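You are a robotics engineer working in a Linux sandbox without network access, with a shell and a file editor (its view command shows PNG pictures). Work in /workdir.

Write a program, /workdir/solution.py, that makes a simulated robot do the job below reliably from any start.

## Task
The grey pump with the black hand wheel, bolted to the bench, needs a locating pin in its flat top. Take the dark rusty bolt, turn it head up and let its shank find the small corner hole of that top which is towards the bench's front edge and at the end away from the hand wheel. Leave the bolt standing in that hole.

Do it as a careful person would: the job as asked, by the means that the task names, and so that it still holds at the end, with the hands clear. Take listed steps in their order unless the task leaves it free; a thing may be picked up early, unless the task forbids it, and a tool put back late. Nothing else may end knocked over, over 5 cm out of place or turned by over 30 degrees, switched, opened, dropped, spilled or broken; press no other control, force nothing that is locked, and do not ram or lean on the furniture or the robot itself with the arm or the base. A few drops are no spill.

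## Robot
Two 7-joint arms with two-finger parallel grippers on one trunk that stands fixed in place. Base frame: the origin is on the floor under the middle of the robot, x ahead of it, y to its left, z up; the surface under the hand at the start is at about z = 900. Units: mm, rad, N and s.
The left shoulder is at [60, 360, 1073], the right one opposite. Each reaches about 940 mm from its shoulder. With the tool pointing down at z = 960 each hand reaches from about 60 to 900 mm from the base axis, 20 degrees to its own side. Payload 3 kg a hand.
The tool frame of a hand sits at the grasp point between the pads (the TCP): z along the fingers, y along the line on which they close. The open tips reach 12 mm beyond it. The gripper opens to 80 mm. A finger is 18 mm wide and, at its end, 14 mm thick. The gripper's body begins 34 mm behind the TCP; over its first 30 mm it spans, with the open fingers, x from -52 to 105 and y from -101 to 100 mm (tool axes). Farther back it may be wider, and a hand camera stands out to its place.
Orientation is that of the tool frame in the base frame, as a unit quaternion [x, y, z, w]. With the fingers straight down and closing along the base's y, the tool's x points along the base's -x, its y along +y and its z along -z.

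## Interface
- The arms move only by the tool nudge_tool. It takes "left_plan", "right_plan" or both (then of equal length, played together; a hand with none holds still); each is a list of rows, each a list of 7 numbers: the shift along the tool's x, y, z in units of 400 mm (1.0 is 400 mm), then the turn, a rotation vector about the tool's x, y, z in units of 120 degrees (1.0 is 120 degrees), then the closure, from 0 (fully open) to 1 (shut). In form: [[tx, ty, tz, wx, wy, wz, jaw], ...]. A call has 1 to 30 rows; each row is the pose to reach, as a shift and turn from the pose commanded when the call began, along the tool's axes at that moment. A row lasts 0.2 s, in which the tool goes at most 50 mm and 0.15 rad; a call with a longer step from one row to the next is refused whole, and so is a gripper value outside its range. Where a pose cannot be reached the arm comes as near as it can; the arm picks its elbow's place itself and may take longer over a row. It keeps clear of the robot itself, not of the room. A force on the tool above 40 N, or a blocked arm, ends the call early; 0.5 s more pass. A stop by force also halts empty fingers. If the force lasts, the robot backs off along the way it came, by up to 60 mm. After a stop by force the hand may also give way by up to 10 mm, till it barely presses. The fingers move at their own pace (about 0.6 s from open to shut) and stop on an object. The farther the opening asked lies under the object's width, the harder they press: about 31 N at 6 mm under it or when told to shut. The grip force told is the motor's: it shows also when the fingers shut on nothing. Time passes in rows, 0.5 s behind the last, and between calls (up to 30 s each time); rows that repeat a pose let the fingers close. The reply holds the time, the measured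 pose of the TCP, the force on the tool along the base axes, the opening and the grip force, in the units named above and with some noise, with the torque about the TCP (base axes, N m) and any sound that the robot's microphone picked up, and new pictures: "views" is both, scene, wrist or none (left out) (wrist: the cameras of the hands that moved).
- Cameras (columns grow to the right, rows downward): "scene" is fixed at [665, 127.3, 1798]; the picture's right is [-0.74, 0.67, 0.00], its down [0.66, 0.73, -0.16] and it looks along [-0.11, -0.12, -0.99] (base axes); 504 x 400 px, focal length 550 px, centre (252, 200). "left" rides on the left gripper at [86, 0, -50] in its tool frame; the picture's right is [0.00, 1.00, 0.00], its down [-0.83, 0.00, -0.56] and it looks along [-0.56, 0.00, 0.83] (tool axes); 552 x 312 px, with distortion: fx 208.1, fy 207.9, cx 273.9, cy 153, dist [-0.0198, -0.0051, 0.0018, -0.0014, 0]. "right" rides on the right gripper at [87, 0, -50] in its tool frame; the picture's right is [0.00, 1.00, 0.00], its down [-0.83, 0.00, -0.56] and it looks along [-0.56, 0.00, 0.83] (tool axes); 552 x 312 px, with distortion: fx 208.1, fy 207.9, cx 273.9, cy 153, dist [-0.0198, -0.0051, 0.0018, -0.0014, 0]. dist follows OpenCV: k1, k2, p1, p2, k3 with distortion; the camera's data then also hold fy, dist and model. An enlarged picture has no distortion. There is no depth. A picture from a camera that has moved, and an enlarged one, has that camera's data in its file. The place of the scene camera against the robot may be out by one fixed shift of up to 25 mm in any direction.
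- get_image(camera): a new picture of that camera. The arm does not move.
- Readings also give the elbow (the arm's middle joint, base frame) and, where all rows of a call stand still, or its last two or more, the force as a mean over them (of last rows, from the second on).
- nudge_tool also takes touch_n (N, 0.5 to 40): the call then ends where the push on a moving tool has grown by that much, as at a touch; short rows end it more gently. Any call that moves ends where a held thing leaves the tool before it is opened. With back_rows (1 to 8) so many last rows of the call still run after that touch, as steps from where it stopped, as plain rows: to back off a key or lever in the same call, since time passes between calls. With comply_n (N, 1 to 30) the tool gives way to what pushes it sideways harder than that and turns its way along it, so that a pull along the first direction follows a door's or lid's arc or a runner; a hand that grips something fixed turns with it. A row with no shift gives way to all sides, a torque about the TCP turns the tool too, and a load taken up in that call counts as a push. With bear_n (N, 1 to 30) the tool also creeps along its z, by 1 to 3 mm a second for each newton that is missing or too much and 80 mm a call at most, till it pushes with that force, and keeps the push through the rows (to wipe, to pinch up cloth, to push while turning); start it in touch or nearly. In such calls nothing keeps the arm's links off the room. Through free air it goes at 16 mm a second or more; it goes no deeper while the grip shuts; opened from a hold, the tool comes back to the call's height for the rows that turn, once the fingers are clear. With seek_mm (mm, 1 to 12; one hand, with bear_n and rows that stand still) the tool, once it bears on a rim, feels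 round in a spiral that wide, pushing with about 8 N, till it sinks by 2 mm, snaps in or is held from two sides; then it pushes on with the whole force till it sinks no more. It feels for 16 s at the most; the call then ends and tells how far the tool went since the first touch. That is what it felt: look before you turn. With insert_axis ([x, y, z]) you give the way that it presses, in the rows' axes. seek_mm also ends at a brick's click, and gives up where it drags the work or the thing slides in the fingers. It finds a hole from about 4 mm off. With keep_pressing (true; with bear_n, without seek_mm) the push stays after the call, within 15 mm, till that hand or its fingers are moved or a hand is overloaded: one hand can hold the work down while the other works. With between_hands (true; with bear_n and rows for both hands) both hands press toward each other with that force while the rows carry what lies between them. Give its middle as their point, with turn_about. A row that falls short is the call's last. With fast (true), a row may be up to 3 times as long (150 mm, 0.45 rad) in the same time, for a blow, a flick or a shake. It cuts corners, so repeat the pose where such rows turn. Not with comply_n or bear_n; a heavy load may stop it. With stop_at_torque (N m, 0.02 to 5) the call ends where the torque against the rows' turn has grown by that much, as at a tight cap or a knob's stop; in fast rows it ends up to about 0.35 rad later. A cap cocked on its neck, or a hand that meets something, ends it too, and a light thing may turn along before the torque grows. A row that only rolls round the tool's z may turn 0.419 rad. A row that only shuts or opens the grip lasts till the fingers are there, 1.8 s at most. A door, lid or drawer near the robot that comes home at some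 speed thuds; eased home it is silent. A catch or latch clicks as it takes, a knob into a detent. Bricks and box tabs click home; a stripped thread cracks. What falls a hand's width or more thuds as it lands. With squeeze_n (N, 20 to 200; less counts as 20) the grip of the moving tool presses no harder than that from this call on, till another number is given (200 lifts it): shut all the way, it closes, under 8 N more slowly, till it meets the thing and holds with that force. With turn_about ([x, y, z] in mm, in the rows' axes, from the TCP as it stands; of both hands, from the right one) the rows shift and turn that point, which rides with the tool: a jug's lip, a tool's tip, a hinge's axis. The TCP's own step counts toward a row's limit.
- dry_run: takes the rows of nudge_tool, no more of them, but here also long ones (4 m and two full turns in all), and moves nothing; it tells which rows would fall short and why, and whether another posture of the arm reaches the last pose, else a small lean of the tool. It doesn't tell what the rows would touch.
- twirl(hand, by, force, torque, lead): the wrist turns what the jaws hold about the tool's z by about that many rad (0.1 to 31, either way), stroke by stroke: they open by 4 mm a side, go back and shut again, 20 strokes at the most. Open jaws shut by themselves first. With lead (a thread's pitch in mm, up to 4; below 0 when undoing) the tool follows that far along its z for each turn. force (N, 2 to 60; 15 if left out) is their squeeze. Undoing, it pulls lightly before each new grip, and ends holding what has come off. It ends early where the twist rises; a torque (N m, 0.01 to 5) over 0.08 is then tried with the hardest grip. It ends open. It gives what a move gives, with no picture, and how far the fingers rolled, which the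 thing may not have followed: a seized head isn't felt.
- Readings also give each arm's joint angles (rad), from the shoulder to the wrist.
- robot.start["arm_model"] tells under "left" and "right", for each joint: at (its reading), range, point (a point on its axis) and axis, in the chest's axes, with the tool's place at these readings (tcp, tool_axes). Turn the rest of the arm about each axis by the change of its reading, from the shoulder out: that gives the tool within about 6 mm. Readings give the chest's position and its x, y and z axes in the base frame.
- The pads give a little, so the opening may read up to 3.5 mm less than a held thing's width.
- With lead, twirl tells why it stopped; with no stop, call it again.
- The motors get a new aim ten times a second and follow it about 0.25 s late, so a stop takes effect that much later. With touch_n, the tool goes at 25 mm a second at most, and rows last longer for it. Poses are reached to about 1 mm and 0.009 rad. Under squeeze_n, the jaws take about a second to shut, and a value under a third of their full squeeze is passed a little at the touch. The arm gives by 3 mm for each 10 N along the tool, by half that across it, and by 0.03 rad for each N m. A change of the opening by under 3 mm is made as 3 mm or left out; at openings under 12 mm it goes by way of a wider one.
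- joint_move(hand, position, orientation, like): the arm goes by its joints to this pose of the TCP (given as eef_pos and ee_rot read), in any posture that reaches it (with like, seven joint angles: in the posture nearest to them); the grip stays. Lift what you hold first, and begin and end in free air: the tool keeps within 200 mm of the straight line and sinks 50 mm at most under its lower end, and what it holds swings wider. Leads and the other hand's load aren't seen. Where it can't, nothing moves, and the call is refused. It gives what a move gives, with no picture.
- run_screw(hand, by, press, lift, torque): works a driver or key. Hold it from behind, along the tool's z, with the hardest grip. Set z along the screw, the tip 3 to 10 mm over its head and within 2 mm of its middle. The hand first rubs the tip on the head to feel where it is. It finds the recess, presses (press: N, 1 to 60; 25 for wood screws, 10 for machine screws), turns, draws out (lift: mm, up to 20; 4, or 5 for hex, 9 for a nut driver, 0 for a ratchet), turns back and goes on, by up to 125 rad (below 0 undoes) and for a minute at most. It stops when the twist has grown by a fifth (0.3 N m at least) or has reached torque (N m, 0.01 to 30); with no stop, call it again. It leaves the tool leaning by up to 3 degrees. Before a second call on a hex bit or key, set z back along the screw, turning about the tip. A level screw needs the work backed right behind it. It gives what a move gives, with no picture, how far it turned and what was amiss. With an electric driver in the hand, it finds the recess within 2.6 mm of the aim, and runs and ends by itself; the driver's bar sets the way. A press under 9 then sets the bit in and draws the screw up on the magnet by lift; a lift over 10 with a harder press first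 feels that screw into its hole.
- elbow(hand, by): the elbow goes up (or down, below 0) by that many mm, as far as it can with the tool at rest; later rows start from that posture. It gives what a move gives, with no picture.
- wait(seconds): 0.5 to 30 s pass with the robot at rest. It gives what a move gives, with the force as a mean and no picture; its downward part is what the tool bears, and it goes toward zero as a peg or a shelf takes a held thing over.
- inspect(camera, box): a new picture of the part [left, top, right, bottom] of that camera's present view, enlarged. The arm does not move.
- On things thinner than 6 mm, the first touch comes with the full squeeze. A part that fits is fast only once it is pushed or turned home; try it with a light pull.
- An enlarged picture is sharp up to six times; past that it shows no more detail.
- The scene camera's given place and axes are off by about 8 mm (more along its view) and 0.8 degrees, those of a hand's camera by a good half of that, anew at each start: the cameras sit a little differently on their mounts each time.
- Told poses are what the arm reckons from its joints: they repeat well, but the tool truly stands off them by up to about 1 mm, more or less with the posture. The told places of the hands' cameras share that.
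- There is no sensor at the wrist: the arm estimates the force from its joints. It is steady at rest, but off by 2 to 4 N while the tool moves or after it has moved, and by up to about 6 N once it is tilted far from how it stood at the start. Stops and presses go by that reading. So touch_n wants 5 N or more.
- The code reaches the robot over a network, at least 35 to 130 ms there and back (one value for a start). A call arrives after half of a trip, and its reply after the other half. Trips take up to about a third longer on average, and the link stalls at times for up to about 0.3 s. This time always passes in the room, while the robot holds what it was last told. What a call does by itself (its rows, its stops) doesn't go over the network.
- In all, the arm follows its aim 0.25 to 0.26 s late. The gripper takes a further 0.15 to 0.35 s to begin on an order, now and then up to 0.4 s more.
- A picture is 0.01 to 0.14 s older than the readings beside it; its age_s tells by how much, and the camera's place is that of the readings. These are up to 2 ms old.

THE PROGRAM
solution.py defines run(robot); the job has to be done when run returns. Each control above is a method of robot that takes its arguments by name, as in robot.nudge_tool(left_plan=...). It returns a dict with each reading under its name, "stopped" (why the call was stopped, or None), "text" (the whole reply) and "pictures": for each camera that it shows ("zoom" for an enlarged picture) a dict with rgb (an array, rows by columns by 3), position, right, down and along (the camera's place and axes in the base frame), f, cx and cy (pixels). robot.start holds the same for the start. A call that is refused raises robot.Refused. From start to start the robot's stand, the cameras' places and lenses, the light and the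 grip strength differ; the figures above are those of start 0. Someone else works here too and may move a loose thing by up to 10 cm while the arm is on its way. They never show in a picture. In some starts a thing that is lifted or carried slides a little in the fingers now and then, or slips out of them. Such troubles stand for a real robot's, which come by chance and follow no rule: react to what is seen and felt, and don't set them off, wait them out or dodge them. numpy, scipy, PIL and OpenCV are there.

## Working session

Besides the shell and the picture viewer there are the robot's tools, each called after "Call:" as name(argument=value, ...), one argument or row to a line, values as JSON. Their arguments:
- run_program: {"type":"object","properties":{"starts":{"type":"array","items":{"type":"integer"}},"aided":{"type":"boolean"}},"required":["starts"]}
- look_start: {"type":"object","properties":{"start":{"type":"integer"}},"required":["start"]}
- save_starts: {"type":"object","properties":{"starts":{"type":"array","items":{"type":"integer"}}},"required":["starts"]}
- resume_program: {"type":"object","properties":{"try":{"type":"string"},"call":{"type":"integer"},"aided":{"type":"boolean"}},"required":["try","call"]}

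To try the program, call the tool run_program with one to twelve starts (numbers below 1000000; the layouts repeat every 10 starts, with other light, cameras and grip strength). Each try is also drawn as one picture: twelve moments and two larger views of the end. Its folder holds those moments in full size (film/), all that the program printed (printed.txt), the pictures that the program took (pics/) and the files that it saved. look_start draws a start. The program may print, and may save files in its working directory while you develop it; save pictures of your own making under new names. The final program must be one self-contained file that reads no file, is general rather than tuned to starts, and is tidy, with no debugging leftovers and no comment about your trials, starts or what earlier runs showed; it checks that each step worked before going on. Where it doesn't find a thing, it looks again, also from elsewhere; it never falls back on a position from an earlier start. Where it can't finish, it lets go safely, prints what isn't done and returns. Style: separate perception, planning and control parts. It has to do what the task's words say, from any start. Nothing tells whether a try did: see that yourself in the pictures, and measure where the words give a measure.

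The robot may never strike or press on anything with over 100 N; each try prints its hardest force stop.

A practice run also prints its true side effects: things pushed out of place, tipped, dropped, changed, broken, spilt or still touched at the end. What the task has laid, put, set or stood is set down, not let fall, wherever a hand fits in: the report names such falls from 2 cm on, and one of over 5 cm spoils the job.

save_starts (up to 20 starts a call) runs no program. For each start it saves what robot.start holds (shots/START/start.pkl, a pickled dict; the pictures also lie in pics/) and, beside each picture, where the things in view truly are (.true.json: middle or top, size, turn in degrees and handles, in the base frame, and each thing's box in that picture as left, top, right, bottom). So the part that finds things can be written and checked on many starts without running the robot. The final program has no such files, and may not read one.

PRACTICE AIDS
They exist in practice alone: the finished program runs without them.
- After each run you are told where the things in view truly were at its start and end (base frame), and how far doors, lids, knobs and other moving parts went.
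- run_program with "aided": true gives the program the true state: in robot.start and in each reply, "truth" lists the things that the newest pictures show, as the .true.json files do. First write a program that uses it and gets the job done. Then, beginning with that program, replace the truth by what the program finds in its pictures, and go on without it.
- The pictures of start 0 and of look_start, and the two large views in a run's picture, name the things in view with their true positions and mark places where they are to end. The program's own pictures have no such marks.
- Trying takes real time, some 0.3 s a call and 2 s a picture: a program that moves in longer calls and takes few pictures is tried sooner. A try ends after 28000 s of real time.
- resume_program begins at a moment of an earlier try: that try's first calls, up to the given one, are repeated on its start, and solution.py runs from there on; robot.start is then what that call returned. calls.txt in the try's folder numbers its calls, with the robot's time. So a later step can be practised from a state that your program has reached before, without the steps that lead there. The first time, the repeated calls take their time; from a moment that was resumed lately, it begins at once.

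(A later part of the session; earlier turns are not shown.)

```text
truly, at the start (base frame, mm): rusty bolt middle [716.0, -115.0, 904.0], turned -97.0 degrees; front right bolt hole top [718.0, 106.0, 970.0], turned -90.0 degrees; middle pump plunger middle [740.0, 160.0, 991.0], slid to 3.5 (shut -4.0, open 4.0); left pump plunger middle [740.0, 190.0, 987.0], slid to -0.0 (shut -4.0, open 4.0); worn oil seal middle [740.0, 190.0, 984.0], turned -90.0 degrees; worn oil seal middle [740.0, 160.0, 984.0], turned -40.0 degrees; worn oil seal middle [740.0, 130.0, 984.0], turned 10.0 degrees; right pump plunger middle [740.0, 130.0, 984.0], slid to -3.5 (shut -4.0, open 4.0); pump hand wheel middle [740.0, 246.0, 948.0], turned to 0.0 degrees (shut 0.0, open 360.0); valve plug middle [660.0, 370.0, 951.0], turned -90.0 degrees; valve plug middle [660.0, 400.0, 951.0], turned -90.0 degrees; water seal middle [630.0, -281.0, 902.0], turned 10.0 degrees; water seal middle [649.0, -292.0, 902.0], turned -50.0 degrees; scuffed brass spacer middle [652.0, -249.0, 904.0], turned -70.0 degrees; water seal middle [675.0, -303.0, 902.0], turned -90.0 degrees; valve plug middle [660.0, 430.0, 951.0], turned -90.0 degrees
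truly, at the end (base frame, mm): rusty bolt middle [718.0, 106.0, 990.0], turned 164.0 degrees; front right bolt hole top [718.0, 106.0, 970.0], turned -90.0 degrees; worn oil seal middle [740.0, 130.0, 984.0], turned 10.0 degrees; right pump plunger middle [740.0, 130.0, 984.0], slid to -3.5 (shut -4.0, open 4.0); middle pump plunger middle [740.0, 160.0, 991.0], slid to 3.5 (shut -4.0, open 4.0); worn oil seal middle [740.0, 160.0, 984.0], turned -40.0 degrees; hex key middle [630.0, 35.0, 902.0], turned -10.0 degrees; left pump plunger middle [740.0, 190.0, 987.0], slid to -0.0 (shut -4.0, open 4.0); worn oil seal middle [740.0, 190.0, 984.0], turned -90.0 degrees; small o-ring middle [700.0, -76.0, 901.0], turned -30.0 degrees; small o-ring middle [686.0, -75.0, 902.0], turned 0.0 degrees; small o-ring middle [685.0, -83.0, 901.0], turned -90.0 degrees; pump hand wheel middle [740.0, 246.0, 948.0], turned to 0.0 degrees (shut 0.0, open 360.0); large o-ring middle [636.0, -115.0, 901.0], turned 0.0 degrees; large o-ring middle [627.0, -113.0, 902.0], turned -70.0 degrees; back-up washer middle [685.0, -132.0, 902.0], turned -56.0 degrees
truly, parts that move: middle pump plunger slides from -4 (shut) to 4 (open) mm: 3.5 at the start, 3.5 to 3.5 on the way, 3.5 at the end; left pump plunger slides from -4 (shut) to 4 (open) mm: -0 at the start, -0 to -0 on the way, -0 at the end; right pump plunger slides from -4 (shut) to 4 (open) mm: -3.5 at the start, -3.5 to -3.5 on the way, -3.5 at the end; pump hand wheel turns from 0 (shut) to 360 (open) degrees: 0 at the start, 0 to 0 on the way, 0 at the end; torn carton flap turns from 0 (shut) to 120 (open) degrees: -0 at the start, -0 to -0 on the way, -0 at the end
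.117, 1.587, -0.082, 0.935, 0.527]
right to [ 712.5 -114.3  962.7] err [-0.3  0.4  0.1] [-0.002   0.0001 -0.0001] stop None F [1.3, -1.4, -0.6] w 4.6 q [0.262, 0.562, 0.122, 1.552, -0.073, 1.031, 0.524]
BOLT [{'centre': [716.0, -115.0, 955.0], 'tilt': 87, 'yaw': -98.0}] t 16.1
right to [ 712.5 -114.3 1030. ] err [ 0.6  0.1 -0.1] [-0.001  -0.0041 -0.0052] stop None F [3.5, -0.5, -1.3] w 4.6 q [-0.288, 0.586, 0.459, 1.77, 1.459, 1.216, 0.831]
BOLT [{'centre': [714.0, -107.0, 1024.0], 'tilt': 2, 'yaw': 165.0}] t 20.5
right to [ 717.2   97.2 1022.2] err [-1.23 -0.7   0.22] [-0.0017 -0.0014  0.004 ] stop None F [3.7, -2.2, -0.1] w 4.6 q [0.038, 0.796, 0.548, 1.485, 1.553, 0.881, 0.862]
left to [ 588.   133.6 1085.1] err [-0.03 -0.03 -0.38] [-0.0009  0.0016 -0.0012] stop None F [-1.3, 2.9, 1.8] w 79.9 q [0.232, -0.087, 0.182, 2.255, -0.103, 0.611, 0.281]
right to [ 717.2   97.2 1022.2] err [0.27 0.4  0.02] [-0.0017 -0.0014  0.004 ] stop None F [3.1, -2.7, -0.5] w 4.6 q [0.042, 0.801, 0.546, 1.477, 1.55, 0.88, 0.866]
BOLT [{'centre': [718.0, 105.0, 1017.0], 'tilt': 2, 'yaw': 164.0}] t 26.6
right to [ 717.2   97.2 1011.2] err [-0.03  0.2  -0.18] [ 0.005   0.0021 -0.0071] stop None F [2.0, -2.5, 0.7] w 4.6 q [0.042, 0.824, 0.546, 1.471, 1.548, 0.89, 0.84]
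right to [ 717.2   97.2 1011.2] err [-0.03  0.2  -0.08] [0.0053 0.0017 0.0008] stop None F [1.5, -2.0, 1.0] w 4.6 q [0.042, 0.824, 0.546, 1.471, 1.548, 0.89, 0.848]
BOLT [{'centre': [718.0, 105.0, 1005.0], 'tilt': 2, 'yaw': 165.0}] t 29.9
right to [717.2  97.2 992.2] err [-0.13  0.2  15.42] [-0.0048  0.0017  0.0012] stop stopped in row 8 (right hand): the force on the tool changed by as much as was asked; the commanded pose now lies on the row's line, as far along as the tool got F [2.1, -1.4, 2.5] w 4.6 q [0.04, 0.827, 0.548, 1.475, 1.559, 0.883, 0.836]
BOLT [{'centre': [718.0, 105.0, 1002.0], 'tilt': 2, 'yaw': 164.0}] t 32.3
SEEK stopped in row 5 (right hand): it sank and bears again, or is held from two sides; the commanded pose is now the measured one [717.5, 98.9, 995.7] ['the right tool went since the first touch: [0.5, 1.6, -11.9]']
right to [717.5  98.9 995.7] err [0. 0. 0.] [0.0011 0.001  0.001 ] stop None F [1.8, -0.2, 0.8] w 15.7 q [0.044, 0.853, 0.548, 1.464, 1.56, 0.887, 0.813]
right to [ 713.9   59.1 1008.2] err [ 0.1   0.46 -0.38] [0. 0. 0.] stop None F [1.9, -1.4, 1.6] w 15.7 q [-0.035, 0.773, 0.55, 1.567, 1.56, 0.939, 0.805]
BOLT [{'centre': [718.0, 106.0, 990.0], 'tilt': 0, 'yaw': 164.0}] t 40.0

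start 6: the program ran to its end; ended at 36 s after 36 calls; force stops 0; side effects: none; picture: runs/005_start6/film.png
truly, at the start (base frame, mm): rusty bolt middle [716.0, -65.0, 904.0], turned -97.0 degrees; front right bolt hole top [718.0, 156.0, 970.0], turned -90.0 degrees; scuffed brass spacer middle [651.0, -200.0, 904.0], turned -70.0 degrees; oil seal middle [670.0, -173.0, 902.0], turned -90.0 degrees; oil seal middle [685.0, -192.0, 902.0], turned -60.0 degrees; clean brass spacer middle [678.0, -227.0, 904.0], turned -12.0 degrees; oil seal middle [693.0, -168.0, 902.0], turned -82.0 degrees; water seal middle [630.0, -231.0, 902.0], turned 10.0 degrees; water seal middle [649.0, -242.0, 902.0], turned -50.0 degrees; clean brass spacer middle [703.0, -237.0, 904.0], turned -11.0 degrees; water seal middle [675.0, -253.0, 902.0], turned -90.0 degrees; torn carton flap middle [714.0, -126.0, 907.0], turned to -0.0 degrees (shut 0.0, open 120.0); middle pump plunger middle [740.0, 210.0, 991.0], slid to 3.5 (shut -4.0, open 4.0); back-up washer middle [679.0, -84.0, 902.0], turned -73.0 degrees; back-up washer middle [685.0, -82.0, 902.0], turned -56.0 degrees; back-up washer middle [671.0, -83.0, 901.0], turned -90.0 degrees
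truly, at the end (base frame, mm): rusty bolt middle [718.0, 156.0, 990.0], turned 166.0 degrees; front right bolt hole top [718.0, 156.0, 970.0], turned -90.0 degrees; worn oil seal middle [740.0, 180.0, 984.0], turned 10.0 degrees; right pump plunger middle [740.0, 180.0, 984.0], slid to -3.5 (shut -4.0, open 4.0); middle pump plunger middle [740.0, 210.0, 991.0], slid to 3.5 (shut -4.0, open 4.0); worn oil seal middle [740.0, 210.0, 984.0], turned -40.0 degrees; left pump plunger middle [740.0, 240.0, 987.0], slid to -0.0 (shut -4.0, open 4.0); worn oil seal middle [740.0, 240.0, 984.0], turned -90.0 degrees; hex key middle [630.0, 85.0, 902.0], turned -10.0 degrees; small o-ring middle [700.0, -26.0, 901.0], turned -30.0 degrees; small o-ring middle [686.0, -25.0, 902.0], turned 0.0 degrees; pump hand wheel middle [740.0, 296.0, 948.0], turned to 0.0 degrees (shut 0.0, open 360.0); large o-ring middle [636.0, -65.0, 901.0], turned 0.0 degrees; back-up washer middle [685.0, -82.0, 902.0], turned -56.0 degrees; large o-ring middle [627.0, -63.0, 902.0], turned -70.0 degrees; back-up washer middle [679.0, -84.0, 902.0], turned -73.0 degrees
truly, parts that move: torn carton flap turns from 0 (shut) to 120 (open) degrees: -0 at the start, -0 to -0 on the way, -0 at the end; middle pump plunger slides from -4 (shut) to 4 (open) mm: 3.5 at the start, 3.5 to 3.5 on the way, 3.5 at the end; right pump plunger slides from -4 (shut) to 4 (open) mm: -3.5 at the start, -3.5 to -3.5 on the way, -3.5 at the end; left pump plunger slides from -4 (shut) to 4 (open) mm: -0 at the start, -0 to -0 on the way, -0 at the end; pump hand wheel turns from 0 (shut) to 360 (open) degrees: 0 at the start, 0 to 0 on the way, 0 at the end
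482, -0.087, 0.976, 0.592]
right to [711.9 -64.  962.4] err [ 0.1 -0.6  0.6] [ 0.0004  0.006  -0.0041] stop None F [0.2, 0.3, -1.0] w 4.9 q [0.333, 0.63, 0.119, 1.44, -0.077, 1.082, 0.583]
BOLT [{'centre': [716.0, -65.0, 955.0], 'tilt': 86, 'yaw': -97.0}] t 15.3
right to [ 711.9  -64.  1030. ] err [-0.2 -0.6 -0.6] [-0.0059  0.0048 -0.0016] stop None F [-2.4, 1.0, -1.2] w 4.9 q [-0.248, 0.62, 0.522, 1.747, 1.496, 1.124, 0.824]
BOLT [{'centre': [712.0, -57.0, 1024.0], 'tilt': 0, 'yaw': 166.0}] t 19.6
right to [ 717.2  147.2 1022.2] err [0.07 0.6  0.02] [ 0.0001 -0.0012 -0.0021] stop None F [-1.9, 1.8, -1.6] w 4.9 q [0.124, 0.885, 0.574, 1.351, 1.52, 0.799, 0.895]
left to [ 588.   183.6 1085.1] err [-0.63 -0.33 -0.28] [-0.0021  0.0019  0.0031] stop None F [-0.4, 0.8, 0.0] w 79.9 q [0.15, -0.143, 0.178, 2.32, -0.035, 0.595, 0.143]
right to [ 717.2  147.2 1022.2] err [ 0.27  0.2  -0.28] [ 0.0024 -0.0035  0.0057] stop None F [-2.8, 0.0, -1.0] w 4.9 q [0.126, 0.885, 0.572, 1.349, 1.518, 0.801, 0.908]
BOLT [{'centre': [718.0, 155.0, 1016.0], 'tilt': 2, 'yaw': 165.0}] t 24.3
right to [ 717.2  147.2 1011.2] err [-0.73  0.1   0.72] [ 0.0001  0.0068 -0.0018] stop None F [-1.2, 0.6, -1.0] w 4.9 q [0.12, 0.902, 0.578, 1.351, 1.531, 0.806, 0.871]
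right to [ 717.2  147.2 1011.2] err [-0.03  0.3  -0.38] [ 0.     -0.0031 -0.0042] stop None F [-1.5, 2.0, -2.5] w 4.9 q [0.126, 0.904, 0.572, 1.347, 1.522, 0.803, 0.88]
BOLT [{'centre': [718.0, 155.0, 1005.0], 'tilt': 2, 'yaw': 165.0}] t 26.5
right to [717.2 147.2 992.2] err [ 0.47  0.2  15.82] [ 0.0002  0.0007 -0.    ] stop stopped in row 7 (right hand): the force on the tool changed by as much as was asked; the commanded pose now lies on the row's line, as far along as the tool got F [-2.2, 1.9, -0.1] w 4.9 q [0.124, 0.909, 0.574, 1.346, 1.524, 0.805, 0.876]
BOLT [{'centre': [718.0, 155.0, 1002.0], 'tilt': 2, 'yaw': 165.0}] t 28.6
SEEK stopped in row 5 (right hand): it sank and bears again, or is held from two sides; the commanded pose is now the measured one [717.7, 148.5, 996.0] ['the right tool went since the first touch: [0.4, 1.3, -11.9]']
right to [717.7 148.5 996. ] err [0. 0. 0.] [0. 0. 0.] stop None F [-1.5, 0.7, -0.6] w 15.8 q [0.126, 0.935, 0.576, 1.333, 1.525, 0.808, 0.864]
right to [ 714.3  108.7 1008.6] err [ 0.68 -0.13 -0.31] [-0.002   0.002   0.0002] stop None F [-1.2, -0.3, -1.8] w 15.8 q [0.038, 0.848, 0.583, 1.457, 1.539, 0.855, 0.843]
BOLT [{'centre': [718.0, 156.0, 990.0], 'tilt': 0, 'yaw': 166.0}] t 36.0

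start 7: the program ran to its end; ended at 36 s after 36 calls; force stops 0; side effects: none; picture: runs/005_start7/film.png
truly, at the start (base frame, mm): rusty bolt middle [766.0, -115.0, 904.0], turned -97.0 degrees; front right bolt hole top [768.0, 106.0, 970.0], turned -90.0 degrees; left pump plunger middle [790.0, 190.0, 987.0], slid to -0.0 (shut -4.0, open 4.0); worn oil seal middle [790.0, 190.0, 984.0], turned -90.0 degrees; middle pump plunger middle [790.0, 160.0, 991.0], slid to 3.5 (shut -4.0, open 4.0); valve plug middle [710.0, 370.0, 951.0], turned -90.0 degrees; worn oil seal middle [790.0, 160.0, 984.0], turned -40.0 degrees; worn oil seal middle [790.0, 130.0, 984.0], turned 10.0 degrees; right pump plunger middle [790.0, 130.0, 984.0], slid to -3.5 (shut -4.0, open 4.0); valve plug middle [710.0, 400.0, 951.0], turned -90.0 degrees; pump hand wheel middle [790.0, 246.0, 948.0], turned to 0.0 degrees (shut 0.0, open 360.0); valve plug middle [710.0, 430.0, 951.0], turned -90.0 degrees; brass pump head middle [710.0, 400.0, 924.0], turned -90.0 degrees; water seal middle [680.0, -281.0, 902.0], turned 10.0 degrees; scuffed brass spacer middle [701.0, -250.0, 904.0], turned -70.0 degrees; water seal middle [699.0, -292.0, 902.0], turned -50.0 degrees
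truly, at the end (base frame, mm): rusty bolt middle [768.0, 106.0, 990.0], turned 166.0 degrees; front right bolt hole top [768.0, 106.0, 970.0], turned -90.0 degrees; worn oil seal middle [790.0, 130.0, 984.0], turned 10.0 degrees; right pump plunger middle [790.0, 130.0, 984.0], slid to -3.5 (shut -4.0, open 4.0); middle pump plunger middle [790.0, 160.0, 991.0], slid to 3.5 (shut -4.0, open 4.0); worn oil seal middle [790.0, 160.0, 984.0], turned -40.0 degrees; hex key middle [680.0, 35.0, 902.0], turned -10.0 degrees; left pump plunger middle [790.0, 190.0, 987.0], slid to -0.0 (shut -4.0, open 4.0); worn oil seal middle [790.0, 190.0, 984.0], turned -90.0 degrees; small o-ring middle [736.0, -76.0, 902.0], turned 0.0 degrees; pump hand wheel middle [790.0, 246.0, 948.0], turned to 0.0 degrees (shut 0.0, open 360.0); large o-ring middle [686.0, -115.0, 901.0], turned 0.0 degrees; large o-ring middle [677.0, -113.0, 902.0], turned -70.0 degrees; back-up washer middle [735.0, -132.0, 902.0], turned -56.0 degrees; back-up washer middle [729.0, -134.0, 902.0], turned -73.0 degrees; back-up washer middle [721.0, -133.0, 901.0], turned -90.0 degrees
truly, parts that move: left pump plunger slides from -4 (shut) to 4 (open) mm: -0 at the start, -0 to -0 on the way, -0 at the end; middle pump plunger slides from -4 (shut) to 4 (open) mm: 3.5 at the start, 3.5 to 3.5 on the way, 3.5 at the end; right pump plunger slides from -4 (shut) to 4 (open) mm: -3.5 at the start, -3.5 to -3.5 on the way, -3.5 at the end; pump hand wheel turns from 0 (shut) to 360 (open) degrees: 0 at the start, 0 to 0 on the way, 0 at the end; torn carton flap turns from 0 (shut) to 120 (open) degrees: -0 at the start, -0 to -0 on the way, -0 at the end
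 -0.086, 1.058, 0.508]
right to [ 762.7 -113.6  962.2] err [-0.5 -0.1  0.3] [-0.0001 -0.002  -0.0001] stop None F [0.4, -1.4, 1.8] w 4.5 q [0.26, 0.735, 0.112, 1.265, -0.084, 1.145, 0.499]
BOLT [{'centre': [766.0, -114.0, 955.0], 'tilt': 86, 'yaw': -98.0}] t 15.1
right to [ 762.7 -113.6 1030. ] err [ 0.1 -0.1  0.4] [ 0.003  -0.0102 -0.0036] stop None F [0.1, 0.2, -0.2] w 4.5 q [-0.314, 0.75, 0.538, 1.55, 1.328, 1.162, 0.937]
BOLT [{'centre': [764.0, -106.0, 1026.0], 'tilt': 0, 'yaw': 166.0}] t 19.3
right to [ 767.2   97.2 1022.2] err [-0.53  0.5   1.22] [ 0.0001  0.0028 -0.0019] stop None F [1.0, -0.7, 0.6] w 4.5 q [0.045, 0.97, 0.593, 1.227, 1.365, 0.867, 1.0]
left to [ 638.   133.6 1085.1] err [-0.63 -0.13  0.02] [-0.0007  0.0039 -0.0015] stop None F [-2.0, 1.1, -0.1] w 80.0 q [0.211, 0.045, 0.173, 2.096, -0.119, 0.639, 0.257]
right to [ 767.2   97.2 1022.2] err [ 0.57  0.7  -0.58] [0.0005 0.0023 0.0101] stop None F [0.6, -0.8, 0.8] w 4.5 q [0.049, 0.976, 0.592, 1.218, 1.361, 0.869, 1.014]
BOLT [{'centre': [769.0, 105.0, 1017.0], 'tilt': 1, 'yaw': 166.0}] t 24.4
right to [ 767.2   97.2 1011.2] err [0.07 0.   0.32] [-0.0009  0.0039 -0.0028] stop None F [0.9, -0.1, 0.2] w 4.5 q [0.047, 0.99, 0.593, 1.222, 1.365, 0.869, 0.984]
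right to [ 767.2   97.2 1011.2] err [-0.03  0.    0.22] [ 0.0001  0.0028 -0.0019] stop None F [0.9, -0.1, 0.1] w 4.5 q [0.047, 0.99, 0.593, 1.222, 1.365, 0.869, 0.984]
BOLT [{'centre': [768.0, 105.0, 1007.0], 'tilt': 1, 'yaw': 166.0}] t 26.6
right to [767.2  97.2 992.2] err [-0.13 -0.3  14.22] [ 0.0003 -0.0034  0.0038] stop stopped in row 10 (right hand): the force on the tool changed by as much as was asked; the commanded pose now lies on the row's line, as far along as the tool got F [1.3, 0.2, 2.3] w 4.5 q [0.049, 0.995, 0.588, 1.22, 1.361, 0.867, 0.99]
BOLT [{'centre': [768.0, 104.0, 1002.0], 'tilt': 0, 'yaw': 166.0}] t 29.1
SEEK stopped in row 5 (right hand): it sank and bears again, or is held from two sides; the commanded pose is now the measured one [766.7, 98.6, 994.4] ['the right tool went since the first touch: [-0.3, 1.7, -12.0]']
right to [766.7  98.6 994.4] err [0. 0. 0.] [-0.001   0.0009  0.0011] stop None F [2.8, 0.2, 1.6] w 15.6 q [0.052, 1.019, 0.592, 1.21, 1.365, 0.867, 0.96]
right to [ 763.3   58.8 1007.2] err [-0.06 -0.25 -0.68] [-0.001   0.0009  0.0011] stop None F [1.1, -0.6, 0.5] w 15.6 q [-0.038, 0.935, 0.599, 1.332, 1.379, 0.909, 0.934]
BOLT [{'centre': [768.0, 106.0, 990.0], 'tilt': 0, 'yaw': 166.0}] t 36.3

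start 8: the program ran to its end; ended at 36 s after 36 calls; force stops 0; side effects: none; picture: runs/005_start8/film.png
truly, at the start (base frame, mm): rusty bolt middle [716.0, -115.0, 904.0], turned -97.0 degrees; front right bolt hole top [718.0, 106.0, 970.0], turned -90.0 degrees; scuffed brass spacer middle [651.0, -250.0, 904.0], turned -70.0 degrees; water seal middle [630.0, -281.0, 902.0], turned 10.0 degrees; large o-ring middle [619.0, -136.0, 901.0], turned 20.0 degrees; water seal middle [649.0, -292.0, 902.0], turned -50.0 degrees; oil seal middle [670.0, -223.0, 902.0], turned -90.0 degrees; large o-ring middle [627.0, -113.0, 902.0], turned -70.0 degrees; large o-ring middle [636.0, -115.0, 901.0], turned 0.0 degrees; oil seal middle [685.0, -242.0, 902.0], turned -60.0 degrees; clean brass spacer middle [678.0, -277.0, 904.0], turned -12.0 degrees; oil seal middle [693.0, -218.0, 902.0], turned -82.0 degrees; left pump plunger middle [740.0, 190.0, 987.0], slid to -0.0 (shut -4.0, open 4.0); water seal middle [675.0, -303.0, 902.0], turned -90.0 degrees; worn oil seal middle [740.0, 190.0, 984.0], turned -90.0 degrees; middle pump plunger middle [740.0, 160.0, 991.0], slid to 3.5 (shut -4.0, open 4.0)
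truly, at the end (base frame, mm): rusty bolt middle [718.0, 106.0, 990.0], turned 162.0 degrees; front right bolt hole top [718.0, 106.0, 970.0], turned -90.0 degrees; worn oil seal middle [740.0, 130.0, 984.0], turned 10.0 degrees; right pump plunger middle [740.0, 130.0, 984.0], slid to -3.5 (shut -4.0, open 4.0); middle pump plunger middle [740.0, 160.0, 991.0], slid to 3.5 (shut -4.0, open 4.0); worn oil seal middle [740.0, 160.0, 984.0], turned -40.0 degrees; hex key middle [630.0, 35.0, 902.0], turned -10.0 degrees; left pump plunger middle [740.0, 190.0, 987.0], slid to -0.0 (shut -4.0, open 4.0); worn oil seal middle [740.0, 190.0, 984.0], turned -90.0 degrees; small o-ring middle [700.0, -76.0, 901.0], turned -30.0 degrees; small o-ring middle [686.0, -75.0, 902.0], turned 0.0 degrees; small o-ring middle [685.0, -84.0, 901.0], turned -90.0 degrees; pump hand wheel middle [740.0, 246.0, 948.0], turned to 0.0 degrees (shut 0.0, open 360.0); large o-ring middle [636.0, -115.0, 901.0], turned 0.0 degrees; back-up washer middle [685.0, -132.0, 902.0], turned -56.0 degrees; large o-ring middle [627.0, -113.0, 902.0], turned -70.0 degrees
truly, parts that move: left pump plunger slides from -4 (shut) to 4 (open) mm: -0 at the start, -0 to -0 on the way, -0 at the end; middle pump plunger slides from -4 (shut) to 4 (open) mm: 3.5 at the start, 3.5 to 3.5 on the way, 3.5 at the end; right pump plunger slides from -4 (shut) to 4 (open) mm: -3.5 at the start, -3.5 to -3.5 on the way, -3.5 at the end; pump hand wheel turns from 0 (shut) to 360 (open) degrees: 0 at the start, 0 to 0 on the way, 0 at the end; torn carton flap turns from 0 (shut) to 120 (open) degrees: -0 at the start, -0 to -0 on the way, -0 at the end
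0.941, 0.529]
right to [ 712.5 -113.9  962.3] err [-0.2 -0.4 -0.3] [-0.0004 -0.006  -0.0001] stop None F [0.1, -0.5, -0.2] w 4.6 q [0.265, 0.56, 0.117, 1.559, -0.077, 1.023, 0.525]
BOLT [{'centre': [716.0, -115.0, 954.0], 'tilt': 86, 'yaw': -98.0}] t 15.0
right to [ 712.5 -113.9 1030. ] err [-0.4  0.4  0.2] [ 0.0011  0.0017 -0.001 ] stop None F [-3.6, 0.9, 0.4] w 4.6 q [-0.288, 0.588, 0.457, 1.772, 1.463, 1.22, 0.834]
BOLT [{'centre': [713.0, -106.0, 1026.0], 'tilt': 0, 'yaw': 162.0}] t 19.2
right to [ 717.2   97.2 1022.2] err [0.47 0.1  0.02] [-0.0009 -0.0003 -0.001 ] stop None F [-1.1, 0.6, 0.3] w 4.6 q [0.042, 0.803, 0.545, 1.475, 1.55, 0.885, 0.862]
left to [ 588.   133.6 1085.1] err [-0.23 -0.23  0.42] [0.     0.0036 0.0027] stop None F [-1.5, 1.4, 1.1] w 80.0 q [0.175, -0.089, 0.239, 2.253, -0.093, 0.614, 0.272]
right to [ 717.2   97.2 1022.2] err [-0.03 -0.2   0.12] [-0.0009 -0.0003 -0.001 ] stop None F [-0.4, 1.0, -0.1] w 4.6 q [0.04, 0.801, 0.546, 1.478, 1.552, 0.885, 0.859]
BOLT [{'centre': [718.0, 105.0, 1017.0], 'tilt': 0, 'yaw': 162.0}] t 24.3
right to [ 717.2   97.2 1011.2] err [ 0.17  0.6  -0.38] [ 0.0012 -0.0002 -0.0011] stop None F [-1.7, 0.7, 1.9] w 4.6 q [0.044, 0.822, 0.545, 1.473, 1.553, 0.885, 0.843]
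right to [ 717.2   97.2 1011.2] err [-0.13 -0.1  -0.38] [-0.0009 -0.0003 -0.001 ] stop None F [-2.1, 0.6, 1.3] w 4.6 q [0.042, 0.82, 0.545, 1.475, 1.553, 0.887, 0.843]
BOLT [{'centre': [718.0, 105.0, 1006.0], 'tilt': 0, 'yaw': 162.0}] t 26.5
right to [717.2  97.2 992.2] err [-0.13 -0.5  14.72] [-0.0009 -0.0003 -0.001 ] stop stopped in row 9 (right hand): the force on the tool changed by as much as was asked; the commanded pose now lies on the row's line, as far along as the tool got F [-2.7, 2.3, 1.0] w 4.6 q [0.042, 0.827, 0.545, 1.475, 1.553, 0.887, 0.836]
BOLT [{'centre': [718.0, 105.0, 1002.0], 'tilt': 0, 'yaw': 162.0}] t 28.9
SEEK stopped in row 5 (right hand): it sank and bears again, or is held from two sides; the commanded pose is now the measured one [717.9, 97.8, 994.9] ['the right tool went since the first touch: [0.7, 1.0, -12.0]']
right to [717.9  97.8 994.9] err [0. 0. 0.] [-0.001   0.0011 -0.0009] stop None F [-0.8, 0.7, 1.1] w 15.6 q [0.045, 0.852, 0.543, 1.464, 1.553, 0.888, 0.824]
right to [ 714.5   58.  1007.6] err [-0.27 -0.14 -0.23] [-0.001   0.0011 -0.0009] stop None F [-0.3, 1.8, 1.5] w 15.6 q [-0.033, 0.771, 0.543, 1.566, 1.553, 0.941, 0.817]
BOLT [{'centre': [718.0, 106.0, 990.0], 'tilt': 0, 'yaw': 162.0}] t 36.1

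start 9: the program ran to its end; ended at 37 s after 36 calls; force stops 0; side effects: none; picture: runs/005_start9/film.png
truly, at the start (base frame, mm): rusty bolt middle [716.0, -65.0, 904.0], turned -97.0 degrees; front right bolt hole top [718.0, 156.0, 970.0], turned -90.0 degrees; left pump plunger middle [740.0, 240.0, 987.0], slid to -0.0 (shut -4.0, open 4.0); middle pump plunger middle [740.0, 210.0, 991.0], slid to 3.5 (shut -4.0, open 4.0); worn oil seal middle [740.0, 240.0, 984.0], turned -90.0 degrees; worn oil seal middle [740.0, 210.0, 984.0], turned -40.0 degrees; worn oil seal middle [740.0, 180.0, 984.0], turned 10.0 degrees; right pump plunger middle [740.0, 180.0, 984.0], slid to -3.5 (shut -4.0, open 4.0); valve plug middle [660.0, 420.0, 951.0], turned -90.0 degrees; pump hand wheel middle [740.0, 296.0, 948.0], turned to 0.0 degrees (shut 0.0, open 360.0); valve plug middle [660.0, 450.0, 951.0], turned -90.0 degrees; valve plug middle [660.0, 480.0, 951.0], turned -90.0 degrees; brass pump head middle [660.0, 450.0, 924.0], turned -90.0 degrees; hex key middle [630.0, 85.0, 902.0], turned -10.0 degrees; water seal middle [630.0, -231.0, 902.0], turned 10.0 degrees; scuffed brass spacer middle [651.0, -200.0, 904.0], turned -70.0 degrees
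truly, at the end (base frame, mm): rusty bolt middle [718.0, 156.0, 990.0], turned 166.0 degrees; front right bolt hole top [718.0, 156.0, 970.0], turned -90.0 degrees; worn oil seal middle [740.0, 180.0, 984.0], turned 10.0 degrees; right pump plunger middle [740.0, 180.0, 984.0], slid to -3.5 (shut -4.0, open 4.0); middle pump plunger middle [740.0, 210.0, 991.0], slid to 3.5 (shut -4.0, open 4.0); worn oil seal middle [740.0, 210.0, 984.0], turned -40.0 degrees; hex key middle [630.0, 85.0, 902.0], turned -10.0 degrees; left pump plunger middle [740.0, 240.0, 987.0], slid to -0.0 (shut -4.0, open 4.0); worn oil seal middle [740.0, 240.0, 984.0], turned -90.0 degrees; small o-ring middle [700.0, -26.0, 901.0], turned -30.0 degrees; small o-ring middle [686.0, -25.0, 902.0], turned 0.0 degrees; small o-ring middle [685.0, -34.0, 901.0], turned -90.0 degrees; pump hand wheel middle [740.0, 296.0, 948.0], turned to 0.0 degrees (shut 0.0, open 360.0); large o-ring middle [636.0, -65.0, 901.0], turned 0.0 degrees; back-up washer middle [685.0, -82.0, 902.0], turned -56.0 degrees; large o-ring middle [627.0, -63.0, 902.0], turned -70.0 degrees
truly, parts that move: left pump plunger slides from -4 (shut) to 4 (open) mm: -0 at the start, -0 to -0 on the way, -0 at the end; middle pump plunger slides from -4 (shut) to 4 (open) mm: 3.5 at the start, 3.5 to 3.5 on the way, 3.5 at the end; right pump plunger slides from -4 (shut) to 4 (open) mm: -3.5 at the start, -3.5 to -3.5 on the way, -3.5 at the end; pump hand wheel turns from 0 (shut) to 360 (open) degrees: 0 at the start, 0 to 0 on the way, 0 at the end; torn carton flap turns from 0 (shut) to 120 (open) degrees: -0 at the start, -0 to -0 on the way, -0 at the end
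 0.613]
right to [712.2 -64.4 961.9] err [-0.4 -0.6  0.5] [ 0.002  -0.0001  0.0019] stop None F [1.5, -0.5, -2.2] w 4.5 q [0.307, 0.628, 0.154, 1.449, -0.103, 1.073, 0.606]
BOLT [{'centre': [716.0, -65.0, 955.0], 'tilt': 86, 'yaw': -98.0}] t 15.5
right to [ 712.2  -64.4 1030. ] err [-0.2 -0.3 -0.5] [0.0012 0.0037 0.0011] stop None F [1.1, 1.5, -0.2] w 4.5 q [-0.279, 0.632, 0.56, 1.744, 1.468, 1.11, 0.833]
BOLT [{'centre': [713.0, -57.0, 1025.0], 'tilt': 0, 'yaw': 165.0}] t 19.8
right to [ 717.2  147.2 1022.2] err [-0.53  0.4  -0.38] [-0.     -0.005  -0.0063] stop None F [0.6, -1.5, -1.2] w 4.5 q [0.105, 0.892, 0.606, 1.354, 1.497, 0.782, 0.894]
left to [ 588.   183.6 1085.1] err [-0.73 -0.13  0.42] [ 0.0003 -0.0026 -0.0035] stop None F [-0.2, 1.1, -1.0] w 80.1 q [0.143, -0.145, 0.183, 2.321, -0.031, 0.592, 0.147]
right to [ 717.2  147.2 1022.2] err [ 0.57  0.4  -0.38] [-0.0017  0.0007  0.002 ] stop None F [-0.6, -0.6, -0.1] w 4.5 q [0.105, 0.897, 0.607, 1.349, 1.497, 0.785, 0.899]
BOLT [{'centre': [718.0, 155.0, 1018.0], 'tilt': 0, 'yaw': 165.0}] t 24.7
right to [ 717.2  147.2 1011.2] err [-0.33 -0.5   0.12] [ 0.0002  0.0007 -0.    ] stop None F [0.0, 0.4, 0.1] w 4.5 q [0.103, 0.911, 0.607, 1.351, 1.501, 0.787, 0.881]
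right to [ 717.2  147.2 1011.2] err [0.57 0.3  0.22] [ 0.0002  0.0007 -0.    ] stop None F [-0.3, 0.1, -0.4] w 4.5 q [0.105, 0.915, 0.606, 1.346, 1.499, 0.787, 0.883]
BOLT [{'centre': [718.0, 155.0, 1007.0], 'tilt': 0, 'yaw': 165.0}] t 26.9
right to [717.2 147.2 992.2] err [ 0.37  0.1  13.82] [ 0.0002  0.0007 -0.    ] stop stopped in row 10 (right hand): the force on the tool changed by as much as was asked; the commanded pose now lies on the row's line, as far along as the tool got F [0.2, 0.6, 1.1] w 4.5 q [0.106, 0.923, 0.606, 1.344, 1.501, 0.787, 0.874]
BOLT [{'centre': [718.0, 155.0, 1002.0], 'tilt': 0, 'yaw': 165.0}] t 29.6
SEEK stopped in row 5 (right hand): it sank and bears again, or is held from two sides; the commanded pose is now the measured one [717.4, 148.6, 993.8] ['the right tool went since the first touch: [-0.1, 1.1, -12.0]']
right to [717.4 148.6 993.8] err [0.1 0.  0. ] [-0.0029  0.001   0.0011] stop None F [-0.3, 0.7, -1.6] w 15.6 q [0.108, 0.951, 0.606, 1.33, 1.497, 0.801, 0.855]
right to [ 714.3  108.8 1006.3] err [-0.22 -0.3   0.08] [-0.004  -0.      0.0001] stop None F [-1.7, -1.5, 0.7] w 15.6 q [0.016, 0.864, 0.614, 1.456, 1.511, 0.846, 0.834]
BOLT [{'centre': [718.0, 156.0, 990.0], 'tilt': 0, 'yaw': 166.0}] t 36.6

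start 10: the program ran to its end; ended at 38 s after 36 calls; force stops 0; side effects: none; picture: runs/005_start10/film.png
truly, at the start (base frame, mm): rusty bolt middle [716.0, -65.0, 904.0], turned -97.0 degrees; front right bolt hole top [718.0, 156.0, 970.0], turned -90.0 degrees; valve plug middle [660.0, 420.0, 951.0], turned -90.0 degrees; left pump plunger middle [740.0, 240.0, 987.0], slid to -0.0 (shut -4.0, open 4.0); worn oil seal middle [740.0, 240.0, 984.0], turned -90.0 degrees; valve plug middle [660.0, 450.0, 951.0], turned -90.0 degrees; middle pump plunger middle [740.0, 210.0, 991.0], slid to 3.5 (shut -4.0, open 4.0); worn oil seal middle [740.0, 210.0, 984.0], turned -40.0 degrees; valve plug middle [660.0, 480.0, 951.0], turned -90.0 degrees; pump hand wheel middle [740.0, 296.0, 948.0], turned to 0.0 degrees (shut 0.0, open 360.0); worn oil seal middle [740.0, 180.0, 984.0], turned 10.0 degrees; right pump plunger middle [740.0, 180.0, 984.0], slid to -3.5 (shut -4.0, open 4.0); brass pump head middle [660.0, 450.0, 924.0], turned -90.0 degrees; water seal middle [630.0, -231.0, 902.0], turned 10.0 degrees; scuffed brass spacer middle [651.0, -200.0, 904.0], turned -70.0 degrees; water seal middle [649.0, -242.0, 902.0], turned -50.0 degrees
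truly, at the end (base frame, mm): rusty bolt middle [718.0, 156.0, 990.0], turned 165.0 degrees; front right bolt hole top [718.0, 156.0, 970.0], turned -90.0 degrees; worn oil seal middle [740.0, 180.0, 984.0], turned 10.0 degrees; right pump plunger middle [740.0, 180.0, 984.0], slid to -3.5 (shut -4.0, open 4.0); middle pump plunger middle [740.0, 210.0, 991.0], slid to 3.5 (shut -4.0, open 4.0); worn oil seal middle [740.0, 210.0, 984.0], turned -40.0 degrees; hex key middle [630.0, 85.0, 902.0], turned -10.0 degrees; left pump plunger middle [740.0, 240.0, 987.0], slid to -0.0 (shut -4.0, open 4.0); worn oil seal middle [740.0, 240.0, 984.0], turned -90.0 degrees; small o-ring middle [700.0, -26.0, 901.0], turned -30.0 degrees; small o-ring middle [686.0, -25.0, 902.0], turned 0.0 degrees; small o-ring middle [685.0, -34.0, 901.0], turned -90.0 degrees; pump hand wheel middle [740.0, 296.0, 948.0], turned to 0.0 degrees (shut 0.0, open 360.0); large o-ring middle [636.0, -65.0, 901.0], turned 0.0 degrees; back-up washer middle [685.0, -82.0, 902.0], turned -56.0 degrees; large o-ring middle [627.0, -63.0, 902.0], turned -70.0 degrees
truly, parts that move: left pump plunger slides from -4 (shut) to 4 (open) mm: -0 at the start, -0 to -0 on the way, -0 at the end; middle pump plunger slides from -4 (shut) to 4 (open) mm: 3.5 at the start, 3.5 to 3.5 on the way, 3.5 at the end; pump hand wheel turns from 0 (shut) to 360 (open) degrees: 0 at the start, 0 to 0 on the way, 0 at the end; right pump plunger slides from -4 (shut) to 4 (open) mm: -3.5 at the start, -3.5 to -3.5 on the way, -3.5 at the end; torn carton flap turns from 0 (shut) to 120 (open) degrees: -0 at the start, -0 to -0 on the way, -0 at the end
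.089, 0.991, 0.595]
right to [712.2 -64.2 962.4] err [-0.2 -0.1  0.9] [ 0.0018 -0.0041 -0.0001] stop None F [0.2, 1.6, -2.6] w 4.8 q [0.333, 0.625, 0.12, 1.447, -0.082, 1.072, 0.592]
BOLT [{'centre': [716.0, -65.0, 955.0], 'tilt': 87, 'yaw': -98.0}] t 16.2
right to [ 712.2  -64.2 1030. ] err [ 0.8 -1.4 -0.5] [0.0022 0.0067 0.0002] stop None F [0.1, -2.0, -2.0] w 4.8 q [-0.253, 0.627, 0.524, 1.74, 1.485, 1.129, 0.831]
BOLT [{'centre': [714.0, -58.0, 1025.0], 'tilt': 0, 'yaw': 165.0}] t 20.5
right to [ 717.2  147.2 1022.2] err [-0.63  0.6   0.22] [ 0.0002 -0.0033 -0.0002] stop None F [0.4, -0.7, -2.6] w 4.8 q [0.122, 0.883, 0.578, 1.354, 1.52, 0.798, 0.897]
left to [ 588.   183.6 1085.1] err [ 0.17 -0.23  0.32] [0.0021 0.0057 0.002 ] stop None F [-0.6, 1.7, 0.4] w 80.1 q [0.152, -0.143, 0.175, 2.316, -0.028, 0.6, 0.138]
right to [ 717.2  147.2 1022.2] err [-0.23 -0.3   0.12] [-0.0009 -0.0042 -0.0012] stop None F [1.3, -0.7, -0.5] w 4.8 q [0.12, 0.883, 0.578, 1.354, 1.518, 0.798, 0.897]
BOLT [{'centre': [718.0, 155.0, 1018.0], 'tilt': 1, 'yaw': 165.0}] t 25.4
right to [ 717.2  147.2 1011.2] err [ 0.57  0.3  -0.28] [0.0013 0.0057 0.0012] stop None F [1.4, -0.7, -1.1] w 4.8 q [0.12, 0.908, 0.579, 1.346, 1.525, 0.805, 0.878]
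right to [ 717.2  147.2 1011.2] err [-0.33  0.    0.12] [-0.0008  0.0057  0.0012] stop None F [0.2, -1.5, -0.9] w 4.8 q [0.119, 0.906, 0.581, 1.349, 1.527, 0.805, 0.874]
BOLT [{'centre': [718.0, 155.0, 1007.0], 'tilt': 0, 'yaw': 165.0}] t 27.8
right to [717.2 147.2 992.2] err [-0.33 -0.2  14.42] [-0.0009 -0.0001 -0.003 ] stop stopped in row 10 (right hand): the force on the tool changed by as much as was asked; the commanded pose now lies on the row's line, as far along as the tool got F [0.2, -1.2, -1.2] w 4.8 q [0.12, 0.911, 0.578, 1.349, 1.524, 0.801, 0.867]
BOLT [{'centre': [718.0, 155.0, 1002.0], 'tilt': 1, 'yaw': 165.0}] t 30.6
SEEK stopped in row 5 (right hand): it sank and bears again, or is held from two sides; the commanded pose is now the measured one [717.8, 148.6, 994.5] ['the right tool went since the first touch: [0.7, 1.5, -12.1]']
right to [717.8 148.6 994.5] err [0. 0. 0.] [ 0.002  -0.002  -0.0001] stop None F [0.0, -0.2, 0.5] w 15.8 q [0.122, 0.941, 0.581, 1.335, 1.527, 0.808, 0.848]
right to [ 714.3  108.8 1006.9] err [-0.29  0.27 -0.1 ] [ 0.0009 -0.003  -0.0012] stop None F [1.4, -0.8, -2.4] w 15.8 q [0.035, 0.852, 0.59, 1.459, 1.539, 0.855, 0.829]
BOLT [{'centre': [718.0, 156.0, 990.0], 'tilt': 0, 'yaw': 165.0}] t 38.1

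start 11: the program ran to its end; ended at 37 s after 36 calls; force stops 0; side effects: none; picture: runs/005_start11/film.png
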